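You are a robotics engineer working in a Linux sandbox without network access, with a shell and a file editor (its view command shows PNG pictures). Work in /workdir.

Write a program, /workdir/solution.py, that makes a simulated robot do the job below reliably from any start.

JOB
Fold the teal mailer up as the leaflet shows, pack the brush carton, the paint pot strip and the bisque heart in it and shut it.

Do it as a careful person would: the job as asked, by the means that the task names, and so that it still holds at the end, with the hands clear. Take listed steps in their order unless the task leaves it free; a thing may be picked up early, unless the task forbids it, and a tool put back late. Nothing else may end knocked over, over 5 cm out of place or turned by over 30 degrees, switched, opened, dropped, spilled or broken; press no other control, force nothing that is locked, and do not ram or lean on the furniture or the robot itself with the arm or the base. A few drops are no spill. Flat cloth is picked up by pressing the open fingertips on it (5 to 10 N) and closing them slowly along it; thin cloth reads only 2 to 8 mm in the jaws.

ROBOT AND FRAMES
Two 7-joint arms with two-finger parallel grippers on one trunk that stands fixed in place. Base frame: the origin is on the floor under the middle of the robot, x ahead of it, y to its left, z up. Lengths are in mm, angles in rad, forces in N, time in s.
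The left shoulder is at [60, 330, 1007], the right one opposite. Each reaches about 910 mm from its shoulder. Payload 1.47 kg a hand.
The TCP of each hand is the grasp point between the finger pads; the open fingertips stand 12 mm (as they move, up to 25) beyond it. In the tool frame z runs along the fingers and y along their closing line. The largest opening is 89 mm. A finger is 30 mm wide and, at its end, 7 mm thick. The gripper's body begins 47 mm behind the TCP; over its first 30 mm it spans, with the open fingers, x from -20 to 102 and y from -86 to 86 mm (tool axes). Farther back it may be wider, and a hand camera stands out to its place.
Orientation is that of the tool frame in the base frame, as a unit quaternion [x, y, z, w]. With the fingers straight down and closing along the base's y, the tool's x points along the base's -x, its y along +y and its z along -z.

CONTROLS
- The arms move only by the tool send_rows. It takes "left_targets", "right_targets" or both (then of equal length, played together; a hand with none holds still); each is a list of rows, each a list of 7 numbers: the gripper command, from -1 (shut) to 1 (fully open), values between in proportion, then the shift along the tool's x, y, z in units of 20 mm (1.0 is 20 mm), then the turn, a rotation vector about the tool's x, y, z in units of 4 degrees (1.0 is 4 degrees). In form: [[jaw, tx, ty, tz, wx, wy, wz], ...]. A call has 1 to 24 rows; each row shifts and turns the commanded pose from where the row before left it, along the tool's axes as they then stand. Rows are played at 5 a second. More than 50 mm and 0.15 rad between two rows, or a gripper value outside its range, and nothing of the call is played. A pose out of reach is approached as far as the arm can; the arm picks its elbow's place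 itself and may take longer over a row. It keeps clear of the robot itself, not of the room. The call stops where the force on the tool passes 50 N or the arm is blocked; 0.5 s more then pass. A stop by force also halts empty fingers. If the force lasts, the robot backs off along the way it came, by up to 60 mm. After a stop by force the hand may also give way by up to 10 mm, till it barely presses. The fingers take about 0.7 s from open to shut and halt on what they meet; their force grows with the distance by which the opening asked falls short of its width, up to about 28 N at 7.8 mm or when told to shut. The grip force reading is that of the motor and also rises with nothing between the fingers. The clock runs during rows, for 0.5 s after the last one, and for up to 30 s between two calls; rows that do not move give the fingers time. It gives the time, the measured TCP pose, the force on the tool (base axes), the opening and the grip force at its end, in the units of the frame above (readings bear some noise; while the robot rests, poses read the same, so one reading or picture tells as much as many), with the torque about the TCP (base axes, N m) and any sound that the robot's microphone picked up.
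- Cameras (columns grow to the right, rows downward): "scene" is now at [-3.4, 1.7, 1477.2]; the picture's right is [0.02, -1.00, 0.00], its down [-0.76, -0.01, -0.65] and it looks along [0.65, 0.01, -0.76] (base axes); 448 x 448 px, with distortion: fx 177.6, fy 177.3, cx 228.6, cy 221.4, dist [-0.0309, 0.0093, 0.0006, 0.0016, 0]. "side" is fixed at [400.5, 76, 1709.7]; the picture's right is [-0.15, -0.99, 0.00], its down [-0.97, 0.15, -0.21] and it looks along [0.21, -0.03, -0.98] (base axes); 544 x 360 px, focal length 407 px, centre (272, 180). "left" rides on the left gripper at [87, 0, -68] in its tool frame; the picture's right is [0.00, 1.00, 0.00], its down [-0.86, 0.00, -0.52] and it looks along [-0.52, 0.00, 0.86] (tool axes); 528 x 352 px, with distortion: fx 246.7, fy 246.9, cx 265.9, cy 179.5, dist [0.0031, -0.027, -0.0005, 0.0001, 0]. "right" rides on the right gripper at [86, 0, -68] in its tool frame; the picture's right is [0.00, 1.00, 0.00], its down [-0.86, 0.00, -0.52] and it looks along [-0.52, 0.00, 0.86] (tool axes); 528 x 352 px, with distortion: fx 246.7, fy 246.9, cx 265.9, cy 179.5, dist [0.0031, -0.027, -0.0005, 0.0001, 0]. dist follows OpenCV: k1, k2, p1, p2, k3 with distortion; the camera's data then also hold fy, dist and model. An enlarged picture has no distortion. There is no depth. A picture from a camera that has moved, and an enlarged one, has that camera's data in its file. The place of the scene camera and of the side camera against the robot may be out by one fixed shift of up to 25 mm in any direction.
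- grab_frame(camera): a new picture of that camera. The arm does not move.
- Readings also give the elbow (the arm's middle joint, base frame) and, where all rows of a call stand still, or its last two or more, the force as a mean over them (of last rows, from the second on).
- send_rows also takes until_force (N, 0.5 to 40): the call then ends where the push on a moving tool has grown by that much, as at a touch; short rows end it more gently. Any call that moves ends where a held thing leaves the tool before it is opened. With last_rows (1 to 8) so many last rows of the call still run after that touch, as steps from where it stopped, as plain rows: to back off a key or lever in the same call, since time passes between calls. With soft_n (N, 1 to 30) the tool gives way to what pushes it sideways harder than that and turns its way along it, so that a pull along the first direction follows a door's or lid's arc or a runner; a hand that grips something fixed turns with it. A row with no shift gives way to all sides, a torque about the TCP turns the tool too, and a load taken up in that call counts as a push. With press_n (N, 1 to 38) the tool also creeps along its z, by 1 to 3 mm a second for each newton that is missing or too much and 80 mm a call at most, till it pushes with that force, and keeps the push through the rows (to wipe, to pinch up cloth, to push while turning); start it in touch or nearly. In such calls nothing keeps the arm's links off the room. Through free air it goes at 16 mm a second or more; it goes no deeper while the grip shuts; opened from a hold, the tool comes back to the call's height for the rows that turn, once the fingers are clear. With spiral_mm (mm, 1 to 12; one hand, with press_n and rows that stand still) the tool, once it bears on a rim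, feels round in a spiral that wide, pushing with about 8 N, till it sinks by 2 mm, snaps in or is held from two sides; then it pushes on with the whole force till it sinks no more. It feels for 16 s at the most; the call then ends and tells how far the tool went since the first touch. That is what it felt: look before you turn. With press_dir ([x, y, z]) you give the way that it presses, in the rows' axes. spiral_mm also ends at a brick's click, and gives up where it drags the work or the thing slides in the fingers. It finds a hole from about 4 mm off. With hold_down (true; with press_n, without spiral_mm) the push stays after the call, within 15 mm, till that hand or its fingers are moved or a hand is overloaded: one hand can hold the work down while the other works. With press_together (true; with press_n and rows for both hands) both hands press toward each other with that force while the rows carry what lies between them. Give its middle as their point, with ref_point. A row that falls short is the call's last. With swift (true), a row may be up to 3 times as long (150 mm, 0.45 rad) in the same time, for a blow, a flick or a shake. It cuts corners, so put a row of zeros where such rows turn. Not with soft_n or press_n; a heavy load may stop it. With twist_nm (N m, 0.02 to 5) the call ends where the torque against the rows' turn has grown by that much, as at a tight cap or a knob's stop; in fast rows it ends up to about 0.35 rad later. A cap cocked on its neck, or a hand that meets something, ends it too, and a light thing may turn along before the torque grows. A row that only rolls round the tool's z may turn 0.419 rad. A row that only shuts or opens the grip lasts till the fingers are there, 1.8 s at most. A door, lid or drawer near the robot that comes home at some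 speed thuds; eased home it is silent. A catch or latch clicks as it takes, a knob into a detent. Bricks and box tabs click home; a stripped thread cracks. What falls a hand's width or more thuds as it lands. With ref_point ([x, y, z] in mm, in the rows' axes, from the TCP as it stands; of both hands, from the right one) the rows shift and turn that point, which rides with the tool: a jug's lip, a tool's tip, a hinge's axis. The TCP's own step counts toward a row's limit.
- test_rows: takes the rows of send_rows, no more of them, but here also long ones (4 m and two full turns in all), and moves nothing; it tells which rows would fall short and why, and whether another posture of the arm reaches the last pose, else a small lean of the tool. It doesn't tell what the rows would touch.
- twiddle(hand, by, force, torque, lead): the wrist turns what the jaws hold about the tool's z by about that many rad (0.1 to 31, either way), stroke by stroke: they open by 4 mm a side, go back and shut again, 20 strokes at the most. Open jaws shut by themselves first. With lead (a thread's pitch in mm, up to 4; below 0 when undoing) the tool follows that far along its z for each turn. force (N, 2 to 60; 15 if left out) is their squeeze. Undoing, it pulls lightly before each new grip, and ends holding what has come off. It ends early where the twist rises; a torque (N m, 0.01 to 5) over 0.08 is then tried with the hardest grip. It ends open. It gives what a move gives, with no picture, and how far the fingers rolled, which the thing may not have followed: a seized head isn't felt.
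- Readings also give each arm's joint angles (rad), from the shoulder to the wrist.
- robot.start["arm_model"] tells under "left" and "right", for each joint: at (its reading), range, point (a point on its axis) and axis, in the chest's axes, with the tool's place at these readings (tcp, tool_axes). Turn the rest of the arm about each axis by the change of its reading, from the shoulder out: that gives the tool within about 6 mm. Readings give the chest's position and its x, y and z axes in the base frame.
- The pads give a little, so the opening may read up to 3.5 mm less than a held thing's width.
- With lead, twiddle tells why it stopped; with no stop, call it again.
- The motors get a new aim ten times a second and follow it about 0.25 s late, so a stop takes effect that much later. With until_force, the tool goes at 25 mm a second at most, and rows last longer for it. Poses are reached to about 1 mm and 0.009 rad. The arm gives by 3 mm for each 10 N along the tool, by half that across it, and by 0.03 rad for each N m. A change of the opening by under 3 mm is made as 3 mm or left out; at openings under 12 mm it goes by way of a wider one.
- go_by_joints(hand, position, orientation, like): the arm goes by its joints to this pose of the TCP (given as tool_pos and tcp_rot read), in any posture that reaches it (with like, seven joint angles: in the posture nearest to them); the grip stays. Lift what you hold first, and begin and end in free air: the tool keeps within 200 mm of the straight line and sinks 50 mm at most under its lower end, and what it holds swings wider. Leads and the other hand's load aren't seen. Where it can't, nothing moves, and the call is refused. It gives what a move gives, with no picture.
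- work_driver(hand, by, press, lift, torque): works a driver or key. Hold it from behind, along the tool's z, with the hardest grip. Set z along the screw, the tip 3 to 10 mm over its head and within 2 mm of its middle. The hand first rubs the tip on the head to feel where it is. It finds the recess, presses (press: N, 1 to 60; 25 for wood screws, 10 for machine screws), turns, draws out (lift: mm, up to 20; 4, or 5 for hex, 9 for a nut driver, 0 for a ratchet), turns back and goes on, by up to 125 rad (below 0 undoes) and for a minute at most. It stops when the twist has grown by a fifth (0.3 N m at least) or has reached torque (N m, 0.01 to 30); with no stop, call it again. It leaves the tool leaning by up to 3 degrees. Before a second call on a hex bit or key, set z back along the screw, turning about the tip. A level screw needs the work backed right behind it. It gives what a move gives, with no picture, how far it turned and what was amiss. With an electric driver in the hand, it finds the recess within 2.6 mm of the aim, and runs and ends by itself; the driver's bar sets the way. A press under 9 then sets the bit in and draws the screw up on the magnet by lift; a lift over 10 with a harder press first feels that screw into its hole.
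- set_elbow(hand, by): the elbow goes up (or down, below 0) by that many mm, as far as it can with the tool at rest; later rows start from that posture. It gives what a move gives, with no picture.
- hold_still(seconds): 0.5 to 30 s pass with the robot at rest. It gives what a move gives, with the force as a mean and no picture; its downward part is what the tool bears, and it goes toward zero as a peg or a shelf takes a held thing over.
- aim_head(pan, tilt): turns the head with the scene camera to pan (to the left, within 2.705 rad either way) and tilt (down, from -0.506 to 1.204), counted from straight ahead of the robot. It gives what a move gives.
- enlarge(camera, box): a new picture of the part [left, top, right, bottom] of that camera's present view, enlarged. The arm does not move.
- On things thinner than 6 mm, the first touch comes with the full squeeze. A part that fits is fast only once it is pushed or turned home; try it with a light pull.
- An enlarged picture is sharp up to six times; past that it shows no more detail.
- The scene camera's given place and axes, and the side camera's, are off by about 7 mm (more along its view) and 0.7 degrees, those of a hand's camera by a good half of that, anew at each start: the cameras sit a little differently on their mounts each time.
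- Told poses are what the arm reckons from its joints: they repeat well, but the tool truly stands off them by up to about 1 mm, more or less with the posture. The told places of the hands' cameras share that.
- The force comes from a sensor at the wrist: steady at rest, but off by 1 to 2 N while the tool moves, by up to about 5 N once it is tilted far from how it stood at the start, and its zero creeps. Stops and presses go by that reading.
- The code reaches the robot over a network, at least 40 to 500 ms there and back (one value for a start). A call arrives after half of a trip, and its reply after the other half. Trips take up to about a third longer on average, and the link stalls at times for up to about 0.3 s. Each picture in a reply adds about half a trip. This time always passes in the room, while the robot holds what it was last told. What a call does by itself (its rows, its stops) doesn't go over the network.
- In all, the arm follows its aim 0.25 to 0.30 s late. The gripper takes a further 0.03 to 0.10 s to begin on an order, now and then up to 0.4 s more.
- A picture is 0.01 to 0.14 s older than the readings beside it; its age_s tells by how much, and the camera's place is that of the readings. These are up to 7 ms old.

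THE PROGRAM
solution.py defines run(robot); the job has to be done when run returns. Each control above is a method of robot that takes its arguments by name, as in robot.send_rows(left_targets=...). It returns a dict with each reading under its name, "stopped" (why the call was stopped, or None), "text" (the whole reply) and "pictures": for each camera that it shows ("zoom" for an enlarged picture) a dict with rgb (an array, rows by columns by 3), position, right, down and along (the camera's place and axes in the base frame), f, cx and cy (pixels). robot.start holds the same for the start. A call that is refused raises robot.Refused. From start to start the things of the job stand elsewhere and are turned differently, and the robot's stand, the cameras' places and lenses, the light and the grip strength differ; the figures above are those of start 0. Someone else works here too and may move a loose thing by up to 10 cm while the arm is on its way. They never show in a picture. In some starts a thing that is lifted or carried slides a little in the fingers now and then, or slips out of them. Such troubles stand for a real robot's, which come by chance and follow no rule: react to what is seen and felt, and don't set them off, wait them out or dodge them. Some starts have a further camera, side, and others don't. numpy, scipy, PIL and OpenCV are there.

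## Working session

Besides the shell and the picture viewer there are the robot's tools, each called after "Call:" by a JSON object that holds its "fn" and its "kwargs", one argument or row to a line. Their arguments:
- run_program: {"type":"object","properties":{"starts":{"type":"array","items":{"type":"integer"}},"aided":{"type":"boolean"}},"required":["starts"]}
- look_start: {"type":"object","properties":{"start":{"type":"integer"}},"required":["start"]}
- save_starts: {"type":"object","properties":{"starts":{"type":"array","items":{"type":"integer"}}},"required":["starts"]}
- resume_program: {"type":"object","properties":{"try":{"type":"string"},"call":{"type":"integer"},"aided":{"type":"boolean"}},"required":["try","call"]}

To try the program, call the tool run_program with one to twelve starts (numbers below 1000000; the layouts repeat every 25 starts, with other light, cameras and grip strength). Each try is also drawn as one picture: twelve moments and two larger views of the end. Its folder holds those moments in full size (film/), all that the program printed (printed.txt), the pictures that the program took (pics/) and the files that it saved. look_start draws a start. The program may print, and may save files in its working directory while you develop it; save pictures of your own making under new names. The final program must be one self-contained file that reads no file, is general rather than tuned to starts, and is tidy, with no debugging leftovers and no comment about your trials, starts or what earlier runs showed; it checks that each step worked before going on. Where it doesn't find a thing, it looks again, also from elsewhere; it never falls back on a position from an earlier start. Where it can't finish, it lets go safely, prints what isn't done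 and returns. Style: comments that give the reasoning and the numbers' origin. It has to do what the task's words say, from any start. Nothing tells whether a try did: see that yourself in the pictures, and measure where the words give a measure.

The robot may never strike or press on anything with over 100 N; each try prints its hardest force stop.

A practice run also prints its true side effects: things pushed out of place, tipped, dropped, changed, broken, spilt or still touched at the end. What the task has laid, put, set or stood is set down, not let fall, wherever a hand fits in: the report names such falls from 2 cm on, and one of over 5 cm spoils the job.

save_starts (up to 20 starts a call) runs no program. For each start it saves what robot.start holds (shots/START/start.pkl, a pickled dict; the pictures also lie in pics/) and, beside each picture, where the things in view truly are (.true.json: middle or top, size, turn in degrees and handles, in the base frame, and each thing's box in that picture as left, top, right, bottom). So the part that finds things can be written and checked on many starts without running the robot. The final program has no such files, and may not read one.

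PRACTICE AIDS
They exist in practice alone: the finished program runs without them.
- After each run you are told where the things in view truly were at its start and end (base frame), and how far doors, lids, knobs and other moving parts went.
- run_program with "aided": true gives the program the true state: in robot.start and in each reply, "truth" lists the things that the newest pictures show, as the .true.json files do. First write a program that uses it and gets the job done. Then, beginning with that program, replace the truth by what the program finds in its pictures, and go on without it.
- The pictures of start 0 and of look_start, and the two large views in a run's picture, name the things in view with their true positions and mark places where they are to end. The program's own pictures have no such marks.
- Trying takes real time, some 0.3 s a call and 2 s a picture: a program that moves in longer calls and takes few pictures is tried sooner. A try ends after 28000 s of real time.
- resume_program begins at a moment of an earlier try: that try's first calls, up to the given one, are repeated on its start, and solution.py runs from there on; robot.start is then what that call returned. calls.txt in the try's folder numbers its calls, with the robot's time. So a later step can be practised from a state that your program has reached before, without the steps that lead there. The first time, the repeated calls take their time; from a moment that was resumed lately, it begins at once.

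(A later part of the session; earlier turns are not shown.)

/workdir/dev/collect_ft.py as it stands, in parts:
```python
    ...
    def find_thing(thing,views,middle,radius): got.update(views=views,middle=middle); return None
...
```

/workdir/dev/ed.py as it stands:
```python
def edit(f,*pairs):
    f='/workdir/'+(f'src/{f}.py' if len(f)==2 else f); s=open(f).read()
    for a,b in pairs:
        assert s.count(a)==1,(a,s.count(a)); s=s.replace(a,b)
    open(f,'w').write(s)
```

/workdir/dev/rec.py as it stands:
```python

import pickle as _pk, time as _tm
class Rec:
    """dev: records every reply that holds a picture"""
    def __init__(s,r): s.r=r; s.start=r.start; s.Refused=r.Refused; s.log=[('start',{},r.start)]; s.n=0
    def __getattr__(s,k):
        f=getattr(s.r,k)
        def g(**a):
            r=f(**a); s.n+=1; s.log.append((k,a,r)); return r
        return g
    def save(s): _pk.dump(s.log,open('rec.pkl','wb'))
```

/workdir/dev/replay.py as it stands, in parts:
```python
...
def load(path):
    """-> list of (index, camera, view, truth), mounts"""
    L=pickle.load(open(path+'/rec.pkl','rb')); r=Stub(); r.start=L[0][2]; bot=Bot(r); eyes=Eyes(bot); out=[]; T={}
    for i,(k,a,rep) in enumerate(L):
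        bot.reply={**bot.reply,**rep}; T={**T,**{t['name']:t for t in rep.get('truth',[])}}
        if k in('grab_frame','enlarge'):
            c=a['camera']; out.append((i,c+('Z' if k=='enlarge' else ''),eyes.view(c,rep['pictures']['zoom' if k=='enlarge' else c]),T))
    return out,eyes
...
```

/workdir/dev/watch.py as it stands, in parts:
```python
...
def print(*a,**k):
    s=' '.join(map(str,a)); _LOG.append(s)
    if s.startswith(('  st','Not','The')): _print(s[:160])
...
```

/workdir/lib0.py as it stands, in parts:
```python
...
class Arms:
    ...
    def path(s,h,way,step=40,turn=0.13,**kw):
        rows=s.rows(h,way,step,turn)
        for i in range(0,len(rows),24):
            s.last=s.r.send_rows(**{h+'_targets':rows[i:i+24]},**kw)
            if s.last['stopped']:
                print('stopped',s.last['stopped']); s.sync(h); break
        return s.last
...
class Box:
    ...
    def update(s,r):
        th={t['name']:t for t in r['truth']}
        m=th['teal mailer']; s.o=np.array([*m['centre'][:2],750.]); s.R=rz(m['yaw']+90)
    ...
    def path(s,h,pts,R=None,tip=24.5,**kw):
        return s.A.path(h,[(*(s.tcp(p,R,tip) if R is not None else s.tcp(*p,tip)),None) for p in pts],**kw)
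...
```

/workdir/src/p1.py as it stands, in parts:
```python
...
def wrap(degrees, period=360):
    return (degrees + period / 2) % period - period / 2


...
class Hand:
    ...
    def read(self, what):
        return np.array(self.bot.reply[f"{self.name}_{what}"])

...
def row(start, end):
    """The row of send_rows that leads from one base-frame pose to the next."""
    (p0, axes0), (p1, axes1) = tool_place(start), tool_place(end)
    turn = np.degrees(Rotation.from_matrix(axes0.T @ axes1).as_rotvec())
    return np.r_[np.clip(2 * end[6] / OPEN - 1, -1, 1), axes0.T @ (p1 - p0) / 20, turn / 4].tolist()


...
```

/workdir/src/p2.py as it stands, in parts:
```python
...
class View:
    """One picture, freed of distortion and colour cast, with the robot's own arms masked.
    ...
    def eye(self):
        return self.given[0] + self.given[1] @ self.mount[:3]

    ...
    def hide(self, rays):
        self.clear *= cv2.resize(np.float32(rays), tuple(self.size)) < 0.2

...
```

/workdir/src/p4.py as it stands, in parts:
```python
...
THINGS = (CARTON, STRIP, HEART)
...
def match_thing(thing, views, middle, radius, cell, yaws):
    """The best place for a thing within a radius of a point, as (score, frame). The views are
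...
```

```bash
cd /workdir; cat dev/collect_ft.py; cat dev/ld.py; cat dev/watch.py; cat build.sh
```

```text
"""dev: collects find_thing inputs (survey + hand looks) with truth from recorded aided runs"""
import sys,os
exec(open('/workdir/dev/ld.py').read())
os.makedirs('/tmp/ft',exist_ok=True)
for d in sorted(glob.glob('/workdir/runs/0[5-9][0-9]_start*')):
    name=d.split('/')[-1]
    if os.path.exists(f'/tmp/ft/{name}.pkl') or not os.path.exists(d+'/rec.pkl'): continue
    L,C=rec(name)
    if len(C)<100 or 'truth' not in C[0][2] or C[1][0]!='aim_head': continue
    class Play:
        class Refused(Exception): pass
        start=C[0][2]; i=0
        def __getattr__(self,k):
            def g(**a):
                Play.i+=1; assert C[Play.i][0]==k,(k,Play.i,C[Play.i][0]); return C[Play.i][2]
            return g
    got={}
    def find_thing(thing,views,middle,radius): got.update(views=views,middle=middle); return None
    j=Job(Play())
    try: j.survey()
    except AssertionError as e: print(name,e); continue
    T={}
    for k,a,r in C[:22]: T.update({t['name']:t for t in r.get('truth',[])})
    def slim(v): return dict(vars(v),teal=None,rgb=np.float16(v.rgb),clear=np.uint8(v.clear))
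    out=dict(wide=[slim(v) for v in got['views']],middle=got['middle'],truth={t.name:T.get(t.name) for t in THINGS},close=[])
    for i in range(22,len(C)-1):
        k,a,r=C[i]
        if 'left_tool_pos' in r: j.bot.reply={**j.bot.reply,**r}
        if k=='grab_frame' and C[i-1][0]=='send_rows' and C[i+1][0]=='send_rows':
            tr={t['name']:t for t in r.get('truth',[]) if t['name'] in out['truth']}
            out['close'].append((i,a['camera'],slim(j.eyes.view(a['camera'],r['pictures'][a['camera']])),tr))
    pickle.dump(out,open(f'/tmp/ft/{name}.pkl','wb')); print(name,len(out['close']),flush=True)
for p in '1234567': exec(compile(open(f'/workdir/src/p{p}.py').read(),f'p{p}','exec'))
import pickle,glob
np.set_printoptions(suppress=True,linewidth=200)
def rec(name):
    L=pickle.load(open(f'/workdir/runs/{name}/rec.pkl','rb')); calls=[x for x in L if x[0]!='look']; return L,calls


# ---- dev hook: print fit against truth
TRUTH={}
TN={'front':'front wall','back':'back wall','lid':'lid','flap':'tuck flap'}
for _s in('left','right'): TN.update({f'{_s} front ear':f'{_s} front ear',f'{_s} back ear':f'{_s} back ear',f'{_s} wall':f'{_s} outer wall',f'{_s} top':f'{_s} wall top',f'{_s} inner':f'{_s} inner wall',f'{_s} wing':f'{_s} lid wing'})
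SH=lambda n:''.join(w[0] for w in n.split())+('g' if 'wing' in n else '') if ' ' in n else {'front':'F','back':'B','lid':'L','flap':'T'}[n]
def tell(job,misf=None):
    rec=job.bot.robot; T={}
    for k,a,r in rec.log[-4:]:
        if k in('grab_frame','enlarge'): T.update({t['name']:t for t in r.get('truth',[])})
    b=job.box; out=f"    [{rec.n} t={job.bot.reply['time']:.0f}] ({b['x']:.0f},{b['y']:.0f},{b['yaw']:.1f})"
    if 'teal mailer' in T:
        m=T['teal mailer']; e=frame_of(b).to_local([*m['centre'][:2],0]); out+=f" err({-e[0]:.1f},{-e[1]:.1f},{wrap(b['yaw']-m['yaw']-90):.1f})"
    for n in TN:
        t=T.get('teal mailer '+TN[n]); v=t and t.get('now')
        if abs(b[n])>7 or (v is not None and abs(v)>7): out+=f" {SH(n)}={b[n]:.0f}"+(f"/{v:.0f}" if v is not None else '')
    print(out,'mf',misf,flush=True)
_MF=[]
_misfit=misfit
def misfit(box,views):
    v=_misfit(box,views); _MF.append(round(float(v),2)); return v
_look=Job.look
def look(job,expected=()):
    rec=job.bot.robot; rec.log.append(('look',dict(box=dict(job.box),expected=dict(expected),mounts={k:v.copy() for k,v in job.eyes.mounts.items()},who=__import__('sys')._getframe(1).f_code.co_name),{}))
    _MF.clear(); t=_tm.process_time(); _look(job,expected); tell(job,(_MF,round(_tm.process_time()-t,1)))
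Job.look=look
_survey=Job.survey
def survey(job):
    _survey(job); tell(job,_MF); t=job.table; print('    table',round(t.z,1),round(t.front),round(t.left),round(t.right),{k.name[:5]:np.round([v.x,v.y,v.yaw]).tolist() for k,v in job.places.items()})
Job.survey=survey
_fetch=fetch
def fetch(job,thing,plan):
    print(f'    [{job.bot.robot.n}] fetch',thing.name,plan.hand.name,plan.grip,plan.action.__name__,np.round(plan.goal).tolist(),'z',round(plan.way[0].z)); return _fetch(job,thing,plan)
_play=Bot.play
def play(bot,hands,legs,step,turn,options):
    stop,left=_play(bot,hands,legs,step,turn,options)
    if stop and 'as was asked' not in stop: print(f'    [{bot.robot.n}] STOP',stop[:200])
    return stop,left
Bot.play=play
_run=run; _print=print; _LOG=[]
def print(*a,**k):
    s=' '.join(map(str,a)); _LOG.append(s)
    if s.startswith(('  st','Not','The')): _print(s[:160])
def run(robot):
    robot=Rec(robot)
    try: _run(robot)
    finally: open('log.txt','w').write('\n'.join(_LOG)+'\n'); robot.save()
#!/bin/bash
# build.sh [dev file]: final program, or with a dev hook appended
cd /workdir; cat src/p[1-7].py > solution.py
if [ -n "$1" ]; then cat dev/rec.py dev/$1.py >> solution.py; fi
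python3 -m py_compile solution.py && wc -l solution.py
```

```bash
cd /workdir; cat > dev/t_ft.py <<'EOF'
import sys,os,time
exec(open('/workdir/dev/ld.py').read())
def unslim(d):
    v=View.__new__(View); v.__dict__.update(d); v.rgb=np.float32(d['rgb']); v.clear=np.float32(d['clear']); return v
out={}
for f in sorted(glob.glob('/tmp/ft/*.pkl')):
    D=pickle.load(open(f,'rb')); views=[unslim(d) for d in D['wide']]; mid=D['middle']; row=[]
    for th in THINGS:
        t=D['truth'][th.name]
        s0,p=match_thing(th,views,mid,480,2,range(-180,180,6))
        s1,p1=match_thing(th,views,p[:3],6,0.5,p.yaw+np.arange(-7,8))
        s2,p2=match_thing(th,views,p[:3],6,1,p.yaw+np.arange(-7,8))
        ss=sorted([match_thing(th,[v],p[:3],6,0.5,p1.yaw+np.arange(-2,3,2))[0] for v in views],reverse=True)
        e=np.hypot(p1.x-t['centre'][0],p1.y-t['centre'][1]) if t else -1
        row.append(f"{th.name[:3]} e{e:4.0f} c{s0:.2f} f{s1:.2f} m{s2:.2f} s{ss[0]:.2f},{ss[1]:.2f},{ss[2]:.2f}")
    print(f[8:-4].ljust(12),' | '.join(row),flush=True)
EOF
export OMP_NUM_THREADS=1; time timeout 570 python3 dev/t_ft.py
```

```text
050_start12  bru e   1 c0.56 f0.60 m0.56 s0.69,0.66,0.56 | pai e   2 c0.60 f0.65 m0.62 s0.61,0.61,0.59 | bis e   1 c0.52 f0.48 m0.44 s0.58,0.57,0.54
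051_start0   bru e   1 c0.55 f0.56 m0.51 s0.72,0.70,0.58 | pai e   1 c0.54 f0.58 m0.53 s0.67,0.63,0.53 | bis e   2 c0.66 f0.59 m0.57 s0.75,0.73,0.66
051_start10  bru e   1 c0.46 f0.47 m0.43 s0.57,0.51,0.51 | pai e   2 c0.62 f0.66 m0.62 s0.71,0.68,0.62 | bis e   2 c0.67 f0.64 m0.60 s0.74,0.68,0.67
051_start18  bru e   2 c0.53 f0.53 m0.51 s0.70,0.62,0.60 | pai e   4 c0.55 f0.56 m0.52 s0.68,0.63,0.56 | bis e   1 c0.65 f0.65 m0.63 s0.73,0.73,0.73
051_start2   bru e   1 c0.43 f0.40 m0.36 s0.54,0.42,0.36 | pai e   3 c0.52 f0.58 m0.54 s0.67,0.50,0.49 | bis e   1 c0.60 f0.60 m0.58 s0.75,0.74,0.73
051_start22  bru e   1 c0.51 f0.52 m0.48 s0.60,0.57,0.43 | pai e   1 c0.61 f0.63 m0.60 s0.70,0.65,0.60 | bis e   1 c0.68 f0.65 m0.62 s0.74,0.71,0.60
051_start24  bru e   1 c0.53 f0.58 m0.56 s0.72,0.65,0.60 | pai e   1 c0.57 f0.62 m0.59 s0.60,0.59,0.57 | bis e   1 c0.67 f0.58 m0.56 s0.76,0.73,0.71
051_start3   bru e   1 c0.51 f0.50 m0.48 s0.62,0.54,0.40 | pai e   2 c0.61 f0.63 m0.61 s0.66,0.63,0.58 | bis e   1 c0.69 f0.70 m0.66 s0.76,0.75,0.73
051_start7   bru e   2 c0.58 f0.58 m0.57 s0.70,0.62,0.54 | pai e   2 c0.57 f0.63 m0.59 s0.63,0.60,0.53 | bis e   2 c0.72 f0.72 m0.69 s0.76,0.70,0.68
052_start2   bru e   1 c0.41 f0.38 m0.35 s0.52,0.39,0.36 | pai e   2 c0.53 f0.59 m0.54 s0.65,0.52,0.51 | bis e   1 c0.58 f0.60 m0.57 s0.74,0.74,0.73
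052_start21  bru e   3 c0.58 f0.55 m0.52 s0.60,0.58,0.48 | pai e   3 c0.53 f0.57 m0.53 s0.58,0.53,0.51 | bis e   1 c0.70 f0.68 m0.67 s0.77,0.75,0.74
052_start22  bru e   0 c0.48 f0.49 m0.48 s0.58,0.57,0.42 | pai e   1 c0.61 f0.64 m0.60 s0.71,0.66,0.63 | bis e   1 c0.68 f0.65 m0.61 s0.73,0.71,0.61
052_start3   bru e   1 c0.49 f0.50 m0.48 s0.63,0.57,0.42 | pai e   2 c0.61 f0.64 m0.61 s0.66,0.64,0.58 | bis e   1 c0.70 f0.73 m0.68 s0.77,0.75,0.72
052_start5   bru e   2 c0.58 f0.53 m0.51 s0.60,0.59,0.49 | pai e   3 c0.51 f0.54 m0.50 s0.66,0.61,0.56 | bis e   1 c0.63 f0.65 m0.63 s0.74,0.72,0.67
052_start8   bru e   2 c0.58 f0.58 m0.57 s0.63,0.61,0.57 | pai e   2 c0.58 f0.62 m0.59 s0.70,0.65,0.64 | bis e   2 c0.65 f0.64 m0.61 s0.78,0.70,0.68
056_start26  bru e   1 c0.58 f0.60 m0.59 s0.66,0.64,0.56 | pai e   1 c0.51 f0.61 m0.55 s0.59,0.57,0.55 | bis e   2 c0.75 f0.75 m0.71 s0.76,0.76,0.74
056_start29  bru e   1 c0.54 f0.51 m0.47 s0.67,0.50,0.45 | pai e   1 c0.57 f0.57 m0.52 s0.67,0.66,0.59 | bis e   3 c0.49 f0.45 m0.44 s0.63,0.62,0.39
056_start31  bru e   2 c0.45 f0.46 m0.44 s0.52,0.51,0.49 | pai e   1 c0.62 f0.62 m0.58 s0.71,0.71,0.65 | bis e   1 c0.66 f0.67 m0.63 s0.75,0.73,0.69
056_start34  bru e   2 c0.52 f0.56 m0.52 s0.68,0.62,0.53 | pai e   3 c0.65 f0.69 m0.63 s0.69,0.62,0.60 | bis e   1 c0.55 f0.55 m0.52 s0.66,0.61,0.60
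056_start36  bru e   1 c0.52 f0.58 m0.54 s0.67,0.63,0.59 | pai e   3 c0.57 f0.66 m0.63 s0.60,0.59,0.59 | bis e   1 c0.62 f0.60 m0.56 s0.73,0.68,0.65
056_start38  bru e   1 c0.44 f0.47 m0.43 s0.65,0.54,0.48 | pai e   2 c0.56 f0.60 m0.54 s0.70,0.69,0.59 | bis e   1 c0.68 f0.64 m0.63 s0.75,0.75,0.75
056_start39  bru e   2 c0.42 f0.38 m0.35 s0.50,0.50,0.37 | pai e   2 c0.63 f0.65 m0.61 s0.71,0.67,0.62 | bis e   2 c0.63 f0.61 m0.59 s0.76,0.76,0.73
056_start40  bru e   2 c0.48 f0.48 m0.43 s0.68,0.58,0.45 | pai e   2 c0.64 f0.63 m0.60 s0.65,0.62,0.62 | bis e   2 c0.59 f0.56 m0.54 s0.71,0.67,0.67
056_start41  bru e   1 c0.52 f0.56 m0.52 s0.61,0.61,0.60 | pai e   1 c0.51 f0.55 m0.53 s0.60,0.48,0.48 | bis e   2 c0.56 f0.61 m0.58 s0.77,0.74,0.72
056_start42  bru e   1 c0.56 f0.52 m0.49 s0.69,0.63,0.48 | pai e   1 c0.59 f0.61 m0.58 s0.71,0.66,0.66 | bis e   2 c0.64 f0.61 m0.58 s0.77,0.73,0.72
056_start44  bru e   0 c0.52 f0.53 m0.53 s0.65,0.58,0.57 | pai e   3 c0.58 f0.62 m0.58 s0.72,0.62,0.56 | bis e   1 c0.70 f0.69 m0.64 s0.74,0.69,0.67
056_start45  bru e   1 c0.41 f0.39 m0.37 s0.44,0.42,0.39 | pai e   1 c0.49 f0.54 m0.50 s0.62,0.53,0.51 | bis e   1 c0.66 f0.61 m0.58 s0.76,0.71,0.69
058_start50  bru e   1 c0.58 f0.58 m0.54 s0.71,0.64,0.64 | pai e   0 c0.58 f0.63 m0.59 s0.67,0.62,0.55 | bis e   1 c0.61 f0.61 m0.60 s0.76,0.65,0.65
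058_start53  bru e   1 c0.55 f0.57 m0.54 s0.65,0.59,0.46 | pai e   0 c0.58 f0.61 m0.57 s0.64,0.64,0.59 | bis e   1 c0.66 f0.68 m0.64 s0.77,0.76,0.73
058_start54  bru e   0 c0.59 f0.56 m0.52 s0.70,0.65,0.62 | pai e   3 c0.57 f0.57 m0.53 s0.68,0.64,0.64 | bis e   0 c0.60 f0.64 m0.61 s0.73,0.73,0.69
058_start56  bru e   1 c0.48 f0.53 m0.50 s0.63,0.60,0.50 | pai e   3 c0.61 f0.62 m0.58 s0.73,0.69,0.66 | bis e   1 c0.62 f0.62 m0.61 s0.75,0.73,0.66
058_start57  bru e   1 c0.52 f0.52 m0.49 s0.64,0.64,0.49 | pai e   2 c0.58 f0.62 m0.58 s0.65,0.59,0.56 | bis e   1 c0.66 f0.68 m0.67 s0.74,0.71,0.69
058_start60  bru e   1 c0.43 f0.43 m0.41 s0.60,0.57,0.45 | pai e   1 c0.64 f0.67 m0.63 s0.72,0.69,0.66 | bis e   1 c0.66 f0.64 m0.60 s0.75,0.71,0.68
058_start64  bru e   1 c0.37 f0.35 m0.31 s0.53,0.49,0.35 | pai e   1 c0.59 f0.61 m0.56 s0.70,0.67,0.62 | bis e   1 c0.56 f0.55 m0.53 s0.77,0.76,0.72
058_start65  bru e   3 c0.47 f0.46 m0.43 s0.62,0.52,0.43 | pai e   3 c0.64 f0.66 m0.62 s0.68,0.66,0.63 | bis e   3 c0.57 f0.50 m0.47 s0.66,0.62,0.59
058_start67  bru e   1 c0.62 f0.63 m0.59 s0.67,0.62,0.62 | pai e   2 c0.64 f0.66 m0.62 s0.73,0.67,0.66 | bis e   1 c0.77 f0.70 m0.68 s0.78,0.76,0.73
058_start68  bru e   2 c0.55 f0.56 m0.52 s0.68,0.68,0.65 | pai e   3 c0.52 f0.52 m0.48 s0.64,0.61,0.55 | bis e   1 c0.67 f0.67 m0.64 s0.75,0.75,0.74
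058_start69  bru e   1 c0.57 f0.57 m0.54 s0.66,0.60,0.55 | pai e   1 c0.58 f0.62 m0.60 s0.67,0.62,0.61 | bis e   2 c0.72 f0.72 m0.69 s0.74,0.69,0.68
058_start72  bru e   2 c0.48 f0.55 m0.53 s0.60,0.59,0.40 | pai e   2 c0.65 f0.67 m0.64 s0.71,0.68,0.61 | bis e   3 c0.64 f0.60 m0.58 s0.70,0.69,0.62
real	2m9.920s
user	2m9.491s
sys	0m2.375s
```

```bash
cd /workdir; sed -n 1,140p src/p2.py
```

```text
# ------------------------------------------------------------ the mailer's model

# The blank as it lies flat, in the box frame; sizes measured on close-up pictures of it.
# A crease's angle is 0 when flat and 90 when folded as the leaflet shows.
CARD = 3.0  # thickness; the creases lie half way through it
WALL_X, EAR_Y, SIDE_Y, WING_Y = 45.5, 80.0, 83.2, 72.0  # creases of front/back wall, ears, side walls, wings
LID_X, FLAP_X = 102.9, 190.3  # creases of the lid and its tuck flap

Panel = namedtuple("Panel", "parent hinge axis outline")


def blank_panels():
    def whole(half):
        return np.array(half + [(x, -y) for x, y in half[::-1]])

    ear = np.array([(48.5, EAR_Y), (48.5, 116), (50, 119), (53, 120), (83.5, 120), (98.4, 95), (99, EAR_Y)])
    wing = np.array([(104.8, WING_Y), (105.5, 77.5), (108, 85), (113, 94), (121.5, 103.5), (131, 112),
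                     (141.8, 119), (165.5, 119), (182, WING_Y)])
    panels = {
        "floor": Panel(None, 0 * X, Z, whole([(-WALL_X, SIDE_Y), (WALL_X, SIDE_Y)])),
        "front": Panel("floor", -WALL_X * X, Y,
                       whole([(-90.7, 0.1), (-94, 7.8), (-101.7, 11), (-101.7, EAR_Y), (-WALL_X, EAR_Y)])),
        "back": Panel("floor", WALL_X * X, -Y, whole([(WALL_X, EAR_Y), (LID_X, EAR_Y)])),
        "lid": Panel("back", LID_X * X, -Y, whole([(LID_X, WING_Y), (FLAP_X, WING_Y)])),
        "flap": Panel("lid", FLAP_X * X, -Y, whole([(FLAP_X, 66.5), (220, 66.5), (229, 64), (236, 57.5), (239, 48)])),
    }
    for side, s in (("left", 1), ("right", -1)):
        for name, parent, y, outline in (
                ("front ear", "front", EAR_Y, ear * (-1, 1)),
                ("back ear", "back", EAR_Y, ear),
                ("wall", "floor", SIDE_Y, [(-46.5, SIDE_Y), (46.5, SIDE_Y), (46.5, 140.3), (-46.5, 140.3)]),
                ("top", f"{side} wall", 140.3, [(-42.3, 140.3), (42.3, 140.3), (42, 147.1), (-42, 147.1)]),
                ("inner", f"{side} top", 147.1, [(-42, 147.1), (42, 147.1), (39.2, 200.7), (-39.2, 200.7)]),
                ("wing", "lid", WING_Y, wing)):
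            panels[f"{side} {name}"] = Panel(parent, s * y * Y, s * X, np.array(outline) * (1, s))
    return panels


PANELS = blank_panels()


def flat_blank(frame):
    """A mailer's state: its frame's four numbers and the angle of each panel's crease."""
    return {**frame._asdict(), **dict.fromkeys(PANELS, 0.0)}


def frame_of(box):
    return Frame(*(box[key] for key in Frame._fields))


def at_height(points, z):
    points = np.asarray(points, float)
    return np.concatenate([points, np.full(points.shape[:-1] + (1,), z)], -1)


def panel_places(box):
    """For each panel, the turn and shift that take it from the flat blank to the base frame."""
    places = {None: (rotation(Z, box["yaw"]), np.array(frame_of(box)[:3]))}
    for name, panel in PANELS.items():
        turn, shift = places[panel.parent]
        fold, hinge = rotation(panel.axis, box[name]), panel.hinge + CARD / 2 * Z
        places[name] = turn @ fold, turn @ (hinge - fold @ hinge) + shift
    return [np.array(part) for part in zip(*list(places.values())[1:])]


class Card:
    """The mailer's surfaces: teal faces and brown cut edges."""

    def __init__(self):
        self.corners = [at_height(panel.outline, z) for panel in PANELS.values() for z in (0, CARD)]
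        self.labels = np.full((512, 512), -1, np.int32)  # which panel lies at (X + 256, Y + 256)
        for number, panel in enumerate(PANELS.values()):
            cv2.fillPoly(self.labels, [np.int32(panel.outline[:, ::-1].round() + 256)], number)
        cuts = [(number, *cut) for number, name in enumerate(PANELS) for cut in self.cuts_of(name)]
        self.cut_panel, self.cut_quad, self.cut_normal = map(np.array, zip(*cuts))

    def label_at(self, points):
        cells = np.clip(np.nan_to_num(points[..., :2]).round() + 256, 0, 511).astype(int)
        return self.labels[cells[..., 0], cells[..., 1]]

    def cuts_of(self, name):
        """Short pieces of a panel's outline that aren't creases, with their outward normals."""
        outline, names = PANELS[name].outline, list(PANELS)
        joined = [i for i, other in enumerate(names) if other == PANELS[name].parent or PANELS[other].parent == name]
        sense = np.sign(cv2.contourArea(np.float32(outline), oriented=True))
        for a, b in zip(outline, np.roll(outline, -1, 0)):
            normal = np.cross(unit([*(b - a), 0]), Z) * sense
            ends = np.linspace(a, b, int(np.linalg.norm(b - a) / 10) + 2)
            for p, q in zip(ends, ends[1:]):
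                if self.label_at((p + q) / 2 + 2 * normal[:2]) not in joined:
                    yield [(*p, 0), (*q, 0), (*q, CARD), (*p, CARD)], normal

    def surfaces(self, box):
        """The faces and the cut edges as polygons in the base frame."""
        turns, shifts = panel_places(box)
        faces = [corners @ turns[i // 2].T + shifts[i // 2] for i, corners in enumerate(self.corners)]
        return faces, self.cut_quad @ turns[self.cut_panel].swapaxes(1, 2) + shifts[self.cut_panel, None]

    def cuts_seen(self, box, eye):
        """Which cut edges face the eye and aren't behind a panel."""
        turns, shifts = panel_places(box)
        normals = (turns[self.cut_panel] @ self.cut_normal[..., None])[..., 0]
        middles = self.surfaces(box)[1].mean(1) + normals
        seen = ((eye - middles) * normals).sum(1) > 0
        for number, (turn, shift) in enumerate(zip(turns, shifts)):
            start, end = (middles - shift) @ turn - CARD / 2 * Z, (eye - shift) @ turn - CARD / 2 * Z
            share = start[:, 2] / (start[:, 2] - end[2] + 1e-9)  # where the ray meets the panel's plane
            hit = self.label_at(start + share[:, None] * (end - start)) == number
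            seen &= ~(hit & (share > 0) & (share < 1) & (self.cut_panel != number))
        return seen


MAILER = Card()


# --------------------------------------------------------------------- pictures

def balanced(rgb):
    """Colours as shares of the picture's white, which is taken from its bright, dull parts."""
    rgb = rgb.astype(np.float32)
    sample = rgb[::4, ::4].reshape(-1, 3)
    dull = sample[np.ptp(sample, axis=1) <= 0.3 * sample.max(1)]
    if len(dull) < 50:
        return rgb / 200
    return rgb / np.maximum(np.median(dull[dull.sum(1) >= np.percentile(dull.sum(1), 70)], axis=0), 1)


def teal_share(rgb):
    """How much of each pixel is teal. The excess of green over red mixes linearly across an
    outline, so it is set against its peak nearby; teal in deep shade is told by its ratio."""
    red, green, blue = cv2.split(cv2.GaussianBlur(rgb, (0, 0), 0.6))
    excess = green - red - np.abs(blue - green)
    ratio = excess / (green + 0.04)
    near = np.ones((7, 7), np.uint8)
    share = excess / np.maximum(cv2.dilate(excess, near), 0.02) * (cv2.dilate(ratio, near) > 0.3)
    return np.clip(np.maximum(2 * share - 0.5, 5 * ratio - 1.75), 0, 1)
```

```bash
cd /workdir; sed -n 140,327p src/p2.py
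```

```text
class View:
    """One picture, freed of distortion and colour cast, with the robot's own arms masked.
    `mount` is its camera's error: a shift and a turn in the camera's axes."""

    def __init__(self, picture, mount, balls):
        self.mount = mount
        self.given = np.array(picture["position"]), np.column_stack([picture[k] for k in ("right", "down", "along")])
        self.focal = np.array([picture["f"], picture.get("fy", picture["f"])])
        self.centre = np.array([picture["cx"], picture["cy"]]) - 0.5  # OpenCV counts from the first pixel's middle
        rgb = np.asarray(picture["rgb"])
        self.size = np.array(rgb.shape[1::-1])
        inside = np.ones(rgb.shape[:2], np.float32)
        if picture.get("dist") is not None:
            lens = np.array([[self.focal[0], 0, self.centre[0]], [0, self.focal[1], self.centre[1]], [0, 0, 1]])
            rgb, inside = (cv2.undistort(image, lens, np.array(picture["dist"], float)) for image in (rgb, inside))
        self.rgb = balanced(rgb)
        self.teal = teal_share(self.rgb)
        self.clear = np.float32(inside > 0.99)
        offsets = balls[:, :3] - self.eye
        tangents = (offsets ** 2).sum(1) - balls[:, 3] ** 2
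        outside = tangents > 0  # a hand's camera sits inside its own ball
        self.hide((self.rays() @ offsets[outside].T > np.sqrt(tangents[outside])).any(-1))

    @property
    def eye(self):
        return self.given[0] + self.given[1] @ self.mount[:3]

    @property
    def axes(self):
        return self.given[1] @ rotation(self.mount[3:])

    def rays(self):
        """The directions of every fourth pixel."""
        columns, rows = np.meshgrid(*(np.arange(1.5, n, 4) for n in self.size))
        rays = at_height((np.stack([columns, rows], -1) - self.centre) / self.focal, 1) @ self.axes.T
        return rays / np.linalg.norm(rays, axis=-1, keepdims=True)

    def hide(self, rays):
        self.clear *= cv2.resize(np.float32(rays), tuple(self.size)) < 0.2

    def project(self, points):
        local = (points - self.eye) @ self.axes
        return self.centre + self.focal * local[..., :2] / np.maximum(local[..., 2:], 5)

    def sample(self, image, points):
        """The image's values at base-frame points (rows, columns, 3), and where they are seen."""
        pixels = np.float32(np.clip(self.project(points), -10, 1e4))
        values, seen = (cv2.remap(source, pixels, None, cv2.INTER_LINEAR) for source in (image, self.clear))
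        return values, (seen > 0.99) & ((points - self.eye) @ self.axes[:, 2] > 5)


class Sheet:
    """A view at a chosen grain (mm a pixel), against which the model is drawn and compared."""

    def __init__(self, view, box, grain):
        self.view = view
        self.distance = np.linalg.norm(view.eye - frame_of(box)[:3])
        self.size = tuple(np.int32(view.size * min(1, self.distance / view.focal[0] / grain)))
        self.teal, clear = (cv2.resize(image, self.size, interpolation=cv2.INTER_AREA)
                            for image in (view.teal, view.clear))
        self.clear = np.float32(clear > 0.99)
        self.cuts = MAILER.cuts_seen(box, view.eye)

    def draw(self, box):
        """The teal that the model would show; drawn three times as fine for smooth outlines."""
        faces, quads = MAILER.surfaces(box)
        scale = 3 * np.array(self.size) / self.view.size
        pixels = self.view.project(np.vstack(faces + [quads[self.cuts].reshape(-1, 3)]))
        pixels = np.int32(np.clip((pixels + 0.5) * scale - 0.5, -1e4, 1e4) * 16)
        *faces, quads = np.split(pixels, np.cumsum([len(face) for face in faces]))
        canvas = np.zeros((3 * self.size[1], 3 * self.size[0]), np.uint8)
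        for face in faces:
            cv2.fillPoly(canvas, [face], 255, shift=4)
        cv2.fillPoly(canvas, list(quads.reshape(-1, 4, 2)), 0, shift=4)
        return np.float32(cv2.resize(canvas, self.size, interpolation=cv2.INTER_AREA)) / 255

    def error(self, box):
        # The factor makes a whole outline count as a measurement good to about 0.2 pixels.
        return 0.3 * cv2.GaussianBlur((self.draw(box) - self.teal) * self.clear, (0, 0), 1.0).ravel()


def fit(box, views, spreads, mounts=(), grains=(8, 3, 1.2)):
    """Adjust the box's numbers named in `spreads`, and the camera mounts, till the model looks
    like the views (Gauss-Newton, coarse to fine). Each number is drawn towards its first value
    according to its spread, so that one which no view shows stays as it is.
    Gives the standard error of each of the box's numbers."""
    # (owner, key, spread, change that moves the picture by about a millimetre)
    unknowns = [(box, key, spread, 0.4 if key == "yaw" else 1.0) for key, spread in spreads.items()]
    for mount, shift, turn in mounts:
        unknowns += [(mount, i, shift, 1.0) if i < 3 else (mount, i, turn, 0.12) for i in range(6)]
    first = np.array([owner[key] for owner, key, _, _ in unknowns])
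    stiffness = np.array([spread ** -2.0 for _, _, spread, _ in unknowns])
    for grain in grains:
        for _ in range(15 if grain > 2 else 6):
            normal = np.diag(stiffness)
            pull = stiffness * (first - [owner[key] for owner, key, _, _ in unknowns])
            for sheet in (Sheet(view, box, grain) for view in views):
                slopes = {}
                for i, (owner, key, _, size) in enumerate(unknowns):
                    if owner is box or owner is sheet.view.mount:
                        value, change = owner[key], 0.6 * grain * size
                        owner[key] = value + change
                        ahead = sheet.error(box)
                        owner[key] = value - change
                        slopes[i] = (ahead - sheet.error(box)) / (2 * change)
                        owner[key] = value
                used, slope = list(slopes), np.array(list(slopes.values()))
                normal[np.ix_(used, used)] += slope @ slope.T
                pull[used] -= slope @ sheet.error(box)
            step = np.linalg.solve(normal, pull)
            for (owner, key, _, _), change in zip(unknowns, step):
                owner[key] += change
            if all(abs(change) < 0.12 * grain * size for (*_, size), change in zip(unknowns, step)):
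                break
    return dict(zip(spreads, np.sqrt(np.diag(np.linalg.inv(normal)))))


def scan(box, views, choices, grain):
    """Give the box the best of some sets of values; of equally good ones the first."""
    sheets = [Sheet(view, box, grain) for view in views]

    def cost(choice):
        trial = {**box, **choice}
        for sheet in sheets:
            sheet.cuts = MAILER.cuts_seen(trial, sheet.view.eye) if grain < 5 else sheet.cuts
        return sum((sheet.error(trial) ** 2).sum() for sheet in sheets)

    box.update(min(choices, key=cost))


def track(box, views, folded):
    """Follow the box in new views. The creases named in `folded` may stand at any angle, since a
    step may have failed. Others change little, and those folded into the box's inside can't be seen."""
    place = dict(x=15, y=15, yaw=8)
    fit(box, views, {**place, **dict.fromkeys(folded, 20)}, grains=(8, 3))
    for name in folded:
        scan(box, views, [{name: angle} for angle in (box[name], *np.arange(0.0, 130, 6))], 2)
    seen = [name for name in list(PANELS)[1:] if name in ("front", "back", "lid") or box[name] < 30]
    fit(box, views, {**place, **dict.fromkeys(seen, 5), **dict.fromkeys(folded, 15)}, grains=(3, 1.2))


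def relocate(box, views):
    """Find the box's place again within 12 cm and 30 degrees."""
    shifts = range(-120, 121, 20)
    scan(box, views, [dict(x=box["x"] + x, y=box["y"] + y, yaw=box["yaw"] + turn)
                      for x, y, turn in itertools.product(shifts, shifts, range(-30, 31, 15))], 10)


def misfit(box, views):
    """The mean gap between the model's outline and the teal near it in the views, in mm."""
    wrong = length = 0
    for sheet in (Sheet(view, box, 2) for view in views):
        drawn = sheet.draw(box)
        outline = cv2.morphologyEx(np.uint8(drawn > 0.5), cv2.MORPH_GRADIENT, np.ones((3, 3), np.uint8))
        near = cv2.dilate(outline, np.ones((13, 13), np.uint8)) * sheet.clear
        wrong += ((np.abs(drawn - sheet.teal) > 0.6) * near).sum()
        length += (outline * sheet.clear).sum() / 2
    return 2 * wrong / length if length > 50 else np.inf


def grid(frame, x_range, y_range, cell):
    """Base-frame points on a grid in the frame's plane; rows run along its X, columns along its Y."""
    xs, ys = (np.arange(low, high + cell / 2, cell) for low, high in (x_range, y_range))
    return frame.to_base(at_height(np.stack(np.meshgrid(xs, ys, indexing="ij"), -1), 0))


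def outline_of(box, frame, x_range, y_range, cell):
    """The box as seen from straight above, as a mask on grid(frame, ...)."""
    mask = np.zeros(grid(frame, x_range, y_range, cell).shape[:2], np.uint8)
    for face in MAILER.surfaces(box)[0]:
        cells = (frame.to_local(face)[:, :2] - (x_range[0], y_range[0])) / cell
        cv2.fillPoly(mask, [np.int32(cells[:, ::-1].round())], 1)
    return mask


def search_blank(views, z):
    """The flat blank's rough frame: its outline is slid and turned over a plan view of all that is teal."""
    points = grid(Frame(0, 0, z, 0), (250, 1000), (-600, 600), 6)
    votes = [(2 * teal - 1) * seen for teal, seen in (view.sample(view.teal, points) for view in views)]
    plan = np.float32(np.sum(votes, 0) / np.maximum(np.count_nonzero(votes, axis=0), 1))
    best = (-np.inf,)
    for yaw in range(-180, 180, 10):
        inside = outline_of(flat_blank(Frame(0, 0, 0, yaw)), Frame(0, 0, 0, 0), (-282, 282), (-282, 282), 6)
        pattern = np.float32(2.0 * inside - cv2.dilate(inside, np.ones((9, 9), np.uint8)))  # with a rim that isn't teal
        score = cv2.filter2D(plan, -1, pattern / np.abs(pattern).sum(), borderType=cv2.BORDER_CONSTANT)
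        best = max(best, (score.max(), *points.reshape(-1, 3)[score.argmax()], yaw))
    return Frame(*best[1:]) if best[0] > 0.45 else None
```

```bash
cd /workdir; cat > dev/t_ft2.py <<'EOF'
import sys,os,time,copy
exec(open('/workdir/dev/ld.py').read())
def unslim(d):
    v=View.__new__(View); v.__dict__.update(d); v.rgb=np.float32(d['rgb']); v.clear=np.float32(d['clear']); return v
for f in sorted(glob.glob('/tmp/ft/*.pkl'))[int(sys.argv[1])::2]:
    D=pickle.load(open(f,'rb')); mid=D['middle']; row=[]
    for th in THINGS:
        t=D['truth'][th.name]; views=[unslim(d) for d in D['wide']]
        c=np.array(t['centre'])
        for v in views:
            rays=v.rays(); hits=v.eye+rays*(v.eye[2]-c[2])/np.maximum(-rays[...,2:],0.01)
            v.hide(np.linalg.norm(hits-c,axis=-1)<th.length/2+10)
        s0,p=match_thing(th,views,mid,480,2,range(-180,180,6))
        s1,p1=match_thing(th,views,p[:3],6,0.5,p.yaw+np.arange(-7,8))
        ss=sorted([match_thing(th,[v],p[:3],6,0.5,p1.yaw+np.arange(-2,3,2))[0] for v in views],reverse=True)
        row.append(f"{th.name[:3]} c{s0:.2f} f{s1:.2f} s{ss[0]:.2f},{ss[1]:.2f} ({p.x:.0f},{p.y:.0f})".ljust(42))
    print(f[8:-4].ljust(12),'|'.join(row),flush=True)
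EOF
export OMP_NUM_THREADS=1; (timeout 570 python3 dev/t_ft2.py 0 > /tmp/a0 & timeout 570 python3 dev/t_ft2.py 1 > /tmp/a1; wait); cat /tmp/a0 /tmp/a1 | sort
```

```text
050_start12  bru c0.13 f0.09 s0.09,-0.16 (1102,-352)   |pai c-0.26 f-0.25 s-0.18,-0.22 (836,-84)  |bis c0.27 f0.27 s0.27,-0.04 (1104,-382)   
051_start0   bru c0.05 f0.02 s0.06,-0.02 (464,-260)    |pai c-0.26 f-0.25 s-0.12,-0.17 (532,-110) |bis c0.22 f0.24 s0.24,-0.04 (212,-396)    
051_start10  bru c0.04 f0.02 s-0.03,-0.03 (410,-107)   |pai c-0.28 f-0.24 s-0.22,-0.56 (1150,-65) |bis c0.24 f0.16 s0.16,-0.04 (1150,-557)   
051_start18  bru c0.08 f0.05 s0.08,-0.16 (1026,-530)   |pai c-0.28 f-0.28 s-0.24,-0.25 (844,-404) |bis c0.27 f0.23 s0.22,-0.04 (1100,-594)   
051_start2   bru c0.12 f0.16 s0.25,-0.14 (1048,-288)   |pai c-0.27 f-0.24 s-0.23,-0.25 (898,-202) |bis c0.30 f0.27 s0.05,0.03 (1092,-238)    
051_start22  bru c0.11 f0.09 s0.07,-0.15 (990,22)      |pai c-0.25 f-0.26 s-0.26,-0.56 (1054,180) |bis c0.25 f0.25 s0.23,-0.04 (1120,-226)   
051_start24  bru c0.12 f0.14 s0.21,-0.14 (1022,-245)   |pai c-0.27 f-0.26 s-0.26,-0.56 (1092,51)  |bis c0.24 f0.27 s0.38,0.37 (896,-97)      
051_start3   bru c0.14 f0.04 s0.08,-0.13 (864,501)     |pai c-0.26 f-0.23 s-0.23,-0.56 (1068,67)  |bis c0.24 f0.26 s0.38,0.31 (832,-17)      
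051_start7   bru c0.06 f0.08 s0.16,-0.13 (1006,-205)   |pai c-0.27 f-0.24 s-0.24,-0.24 (852,-243) |bis c0.22 f0.22 s0.35,0.28 (886,5)        
052_start2   bru c0.12 f0.12 s0.16,-0.14 (1044,-316)   |pai c-0.27 f-0.24 s-0.23,-0.56 (1082,46)  |bis c0.30 f0.34 s0.34,-0.04 (1054,-258)   
052_start21  bru c0.08 f0.03 s0.06,0.04 (756,268)      |pai c-0.27 f-0.25 s-0.24,-0.24 (838,-138) |bis c0.24 f0.21 s0.29,0.22 (858,-86)      
052_start22  bru c0.10 f0.15 s0.31,0.10 (994,-56)      |pai c-0.26 f-0.26 s-0.26,-0.56 (1054,180) |bis c0.21 f0.24 s0.32,0.26 (696,-74)      
052_start3   bru c0.13 f0.03 s0.06,-0.13 (864,501)     |pai c-0.26 f-0.22 s-0.22,-0.56 (1018,57)  |bis c0.24 f0.15 s0.15,-0.04 (1046,-397)   
052_start5   bru c0.10 f0.03 s0.06,-0.13 (862,349)     |pai c-0.27 f-0.24 s-0.24,-0.56 (1032,-107)|bis c0.25 f0.27 s0.34,0.32 (828,-231)     
052_start8   bru c0.06 f0.08 s0.13,-0.14 (958,-342)    |pai c-0.27 f-0.23 s-0.17,-0.22 (844,-206) |bis c0.24 f0.27 s0.39,0.35 (838,-188)     
056_start26  bru c0.06 f0.04 s0.02,0.00 (776,172)      |pai c-0.26 f-0.25 s-0.21,-0.23 (842,-188) |bis c0.22 f0.24 s0.33,0.33 (854,-138)     
056_start29  bru c0.06 f0.03 s0.05,-0.08 (1020,523)    |pai c-0.29 f-0.27 s-0.25,-0.56 (1070,63)  |bis c0.23 f0.21 s0.26,0.03 (852,69)       
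056_start31  bru c0.04 f0.03 s-0.01,-0.01 (410,-250)   |pai c-0.24 f-0.23 s-0.19,-0.21 (816,-224) |bis c0.26 f0.29 s0.39,0.25 (832,-178)     
056_start34  bru c0.11 f0.09 s0.16,0.05 (424,137)      |pai c-0.28 f-0.27 s-0.24,-0.24 (850,-247) |bis c0.24 f0.27 s0.33,0.30 (848,-239)     
056_start36  bru c0.06 f0.00 s0.18,0.02 (724,229)      |pai c-0.21 f-0.24 s-0.15,-0.20 (580,-155) |bis c0.24 f0.26 s0.37,0.35 (842,-113)     
056_start38  bru c0.03 f-0.00 s0.22,-0.15 (1092,-342)  |pai c-0.26 f-0.25 s-0.25,-0.56 (1066,-38) |bis c0.25 f0.17 s0.17,-0.04 (1142,-478)   
056_start39  bru c0.09 f0.10 s-0.01,-0.07 (424,316)    |pai c-0.26 f-0.25 s-0.22,-0.27 (842,-246) |bis c0.24 f0.24 s0.33,0.29 (854,8)        
056_start40  bru c0.07 f0.09 s0.04,-0.14 (978,-292)    |pai c-0.23 f-0.23 s-0.23,-0.56 (964,-350) |bis c0.25 f0.21 s0.35,0.35 (848,-34)      
056_start41  bru c0.18 f0.14 s0.17,-0.00 (996,-166)    |pai c-0.27 f-0.27 s-0.22,-0.24 (420,88)   |bis c0.23 f0.32 s0.32,-0.04 (212,408)     
056_start42  bru c0.19 f0.18 s0.20,0.16 (1002,-221)    |pai c-0.28 f-0.28 s-0.28,-0.48 (1012,89)  |bis c0.26 f0.23 s0.16,0.11 (1000,-251)    
056_start44  bru c0.09 f0.04 s0.15,-0.15 (1140,-391)   |pai c-0.27 f-0.26 s-0.26,-0.56 (1106,-7)  |bis c0.24 f0.22 s0.22,-0.04 (1082,-59)    
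056_start45  bru c0.20 f0.18 s0.17,-0.16 (1056,-309)   |pai c-0.25 f-0.26 s-0.39,-0.40 (1042,-251)|bis c0.26 f0.28 s0.34,-0.02 (1062,-253)   
058_start50  bru c0.06 f0.01 s0.14,0.12 (756,311)      |pai c-0.25 f-0.26 s-0.16,-0.18 (532,-111) |bis c0.25 f0.26 s0.37,0.37 (864,-43)      
058_start53  bru c0.08 f0.03 s0.08,0.06 (496,-239)     |pai c-0.26 f-0.26 s-0.23,-0.26 (394,65)   |bis c0.25 f0.20 s0.20,-0.04 (1096,-393)   
058_start54  bru c0.08 f0.07 s0.12,-0.08 (1010,505)    |pai c-0.27 f-0.25 s-0.14,-0.26 (422,17)   |bis c0.23 f0.23 s0.26,-0.04 (228,361)     
058_start56  bru c0.08 f-0.00 s-0.01,-0.15 (886,584)   |pai c-0.24 f-0.24 s-0.18,-0.28 (938,-258) |bis c0.29 f0.29 s0.39,0.39 (830,-166)     
058_start57  bru c0.10 f0.13 s0.24,-0.15 (1004,-205)   |pai c-0.27 f-0.25 s-0.25,-0.56 (1076,17)  |bis c0.24 f0.21 s0.38,0.28 (880,7)        
058_start60  bru c0.05 f-0.00 s0.10,-0.07 (932,354)    |pai c-0.25 f-0.25 s-0.23,-0.25 (826,-328) |bis c0.25 f0.27 s0.38,0.09 (846,-108)     
058_start64  bru c0.09 f0.06 s0.08,-0.15 (1124,-387)   |pai c-0.25 f-0.24 s-0.22,-0.24 (844,-245) |bis c0.24 f0.25 s0.34,0.29 (854,7)        
058_start65  bru c0.08 f0.07 s0.07,0.01 (980,-290)     |pai c-0.21 f-0.20 s-0.21,-0.56 (966,-346) |bis c0.24 f0.24 s0.34,0.34 (848,-32)      
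058_start67  bru c0.16 f0.18 s0.24,0.12 (998,-221)     |pai c-0.24 f-0.22 s-0.22,-0.51 (1044,-13) |bis c0.24 f0.23 s0.15,0.12 (990,-251)     
058_start68  bru c0.05 f0.03 s0.20,0.02 (664,218)      |pai c-0.28 f-0.29 s-0.23,-0.27 (864,-288) |bis c0.24 f0.27 s0.36,0.33 (858,-282)     
058_start69  bru c0.07 f0.04 s0.08,0.05 (562,242)      |pai c-0.28 f-0.28 s-0.18,-0.25 (480,-36)  |bis c0.29 f0.26 s0.26,-0.04 (1144,-432)   
058_start72  bru c0.08 f0.05 s0.13,-0.13 (996,22)      |pai c-0.27 f-0.24 s-0.24,-0.56 (1052,186) |bis c0.30 f0.29 s0.03,-0.04 (1140,-264)   
```

```bash
cd /workdir; python3 - <<'EOF'
import sys; sys.path.insert(0,'/workdir/dev'); from ed import edit
edit('p4',('''    """Where a thing lies within a radius of a point, on something as high as that point; or None."""
    _, place = match_thing(thing, views, middle, radius, 2, range(-180, 180, 6))
    score, place = match_thing(thing, views, place[:3], 6, 0.5, place.yaw + np.arange(-7, 8))
''','''    """Where a thing lies within a radius of a point, on something as high as that point; or None.
    The views differ by a few mm, which blurs their sum, so the fine match is made in each alone."""
    _, rough = match_thing(thing, views, middle, radius, 2, range(-180, 180, 6))
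    score, place = max(match_thing(thing, [view], rough[:3], 6, 0.5, rough.yaw + np.arange(-7, 8)) for view in views)
'''))
EOF
cat > dev/t_ft3.py <<'EOF'
import sys,os,time,copy
exec(open('/workdir/dev/ld.py').read())
def unslim(d):
    v=View.__new__(View); v.__dict__.update(d); v.rgb=np.float32(d['rgb']); v.clear=np.float32(d['clear']); return v
for f in sorted(glob.glob('/tmp/ft/*.pkl'))[int(sys.argv[1])::2]:
    D=pickle.load(open(f,'rb')); mid=D['middle']; row=[]; views=[unslim(d) for d in D['wide']]; t0=time.process_time()
    for th in THINGS:
        t=D['truth'][th.name]; p=find_thing(th,views,mid,480)
        row.append(f"{th.name[:3]} {p.x-t['centre'][0]:.0f},{p.y-t['centre'][1]:.0f},{wrap(p.yaw-t['yaw'],90):.0f}" if p else 'NONE')
    print(f[8:-4].ljust(12),' | '.join(row),round(time.process_time()-t0,1),flush=True)
EOF
export OMP_NUM_THREADS=1; (timeout 570 python3 dev/t_ft3.py 0 > /tmp/a0 & timeout 570 python3 dev/t_ft3.py 1 > /tmp/a1; wait); cat /tmp/a0 /tmp/a1 | sort
```

```text
050_start12  bru 1,1,1 | pai -2,-0,0 | bis 1,-0,-2 3.2
051_start0   bru 0,0,1 | pai 0,0,0 | bis -2,0,0 3.2
051_start10  bru 0,1,0 | pai -2,2,1 | bis -1,2,0 3.1
051_start18  bru -2,-0,1 | pai 0,-0,0 | bis 0,2,-1 3.2
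051_start2   bru 0,0,0 | pai -2,-1,0 | bis 0,-1,0 3.1
051_start22  bru -0,0,0 | pai -1,-1,0 | bis 0,1,0 3.2
051_start24  bru -1,-0,0 | pai 0,-1,0 | bis 0,1,0 2.9
051_start3   bru -2,-1,0 | pai 1,-1,-1 | bis -0,0,0 3.2
051_start7   bru 2,1,0 | pai 0,-1,1 | bis 2,1,-1 2.8
052_start2   bru 0,0,0 | pai -1,-1,0 | bis 0,-1,1 3.0
052_start21  bru -4,-1,-1 | pai 2,-1,-2 | bis -0,0,0 2.9
052_start22  bru 0,-0,0 | pai -0,-2,0 | bis 0,1,0 3.0
052_start3   bru -1,-1,0 | pai 1,-1,-1 | bis -0,0,0 3.0
052_start5   bru -2,-0,0 | pai -2,-0,1 | bis -2,-0,1 3.0
052_start8   bru -1,1,1 | pai 0,-1,1 | bis 0,1,0 3.0
056_start26  bru 0,1,0 | pai 0,0,0 | bis 2,0,0 2.9
056_start29  bru -0,0,1 | pai 0,1,0 | bis 0,2,1 3.0
056_start31  bru 2,-0,1 | pai 0,-2,-1 | bis 0,-0,0 3.0
056_start34  bru 2,0,1 | pai 0,-3,1 | bis 1,0,1 3.1
056_start36  bru -1,0,1 | pai -2,-2,0 | bis 0,-0,-1 3.1
056_start38  bru -1,0,1 | pai -1,-1,0 | bis -2,-0,-1 3.1
056_start39  bru 0,1,-1 | pai 1,1,-1 | bis 0,1,-1 3.3
056_start40  bru 2,-0,0 | pai 1,-2,2 | bis 1,2,1 3.1
056_start41  bru -1,-0,0 | pai -0,0,1 | bis 0,-2,0 3.1
056_start42  bru 1,-0,0 | pai -2,-1,0 | bis 2,-2,0 3.3
056_start44  bru 0,-0,0 | pai 2,-1,0 | bis -0,1,0 3.3
056_start45  bru 0,1,0 | pai 1,0,0 | bis 0,1,0 3.3
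058_start50  bru 0,0,1 | pai 0,-0,0 | bis 0,1,0 3.2
058_start53  bru -0,1,0 | pai 0,0,1 | bis 0,1,0 3.2
058_start54  bru 0,-1,0 | pai 2,-1,1 | bis 0,0,0 3.4
058_start56  bru -0,1,0 | pai -2,-2,-1 | bis -2,0,0 3.2
058_start57  bru -0,0,1 | pai -2,-1,0 | bis 0,0,-1 3.3
058_start60  bru 1,-0,0 | pai -0,0,2 | bis 0,-0,0 2.8
058_start64  bru 2,-0,0 | pai 0,0,-1 | bis -0,-0,-1 3.4
058_start65  bru 3,-0,0 | pai 0,-3,1 | bis 2,3,1 3.0
058_start67  bru 0,-0,0 | pai 0,0,0 | bis 1,-0,0 3.4
058_start68  bru -2,0,1 | pai 0,0,0 | bis 0,-0,0 3.0
058_start69  bru 0,0,0 | pai 2,-1,-1 | bis -1,2,-1 3.1
058_start72  bru -0,1,0 | pai -2,1,0 | bis 1,1,0 3.4
```

```bash
cd /workdir; ./build.sh watch; df -h /workdir | tail -1; du -sh runs
```

```text
2107 solution.py
/dev/vda        252G  6.9G   75G   9% /
4.4G	runs
```

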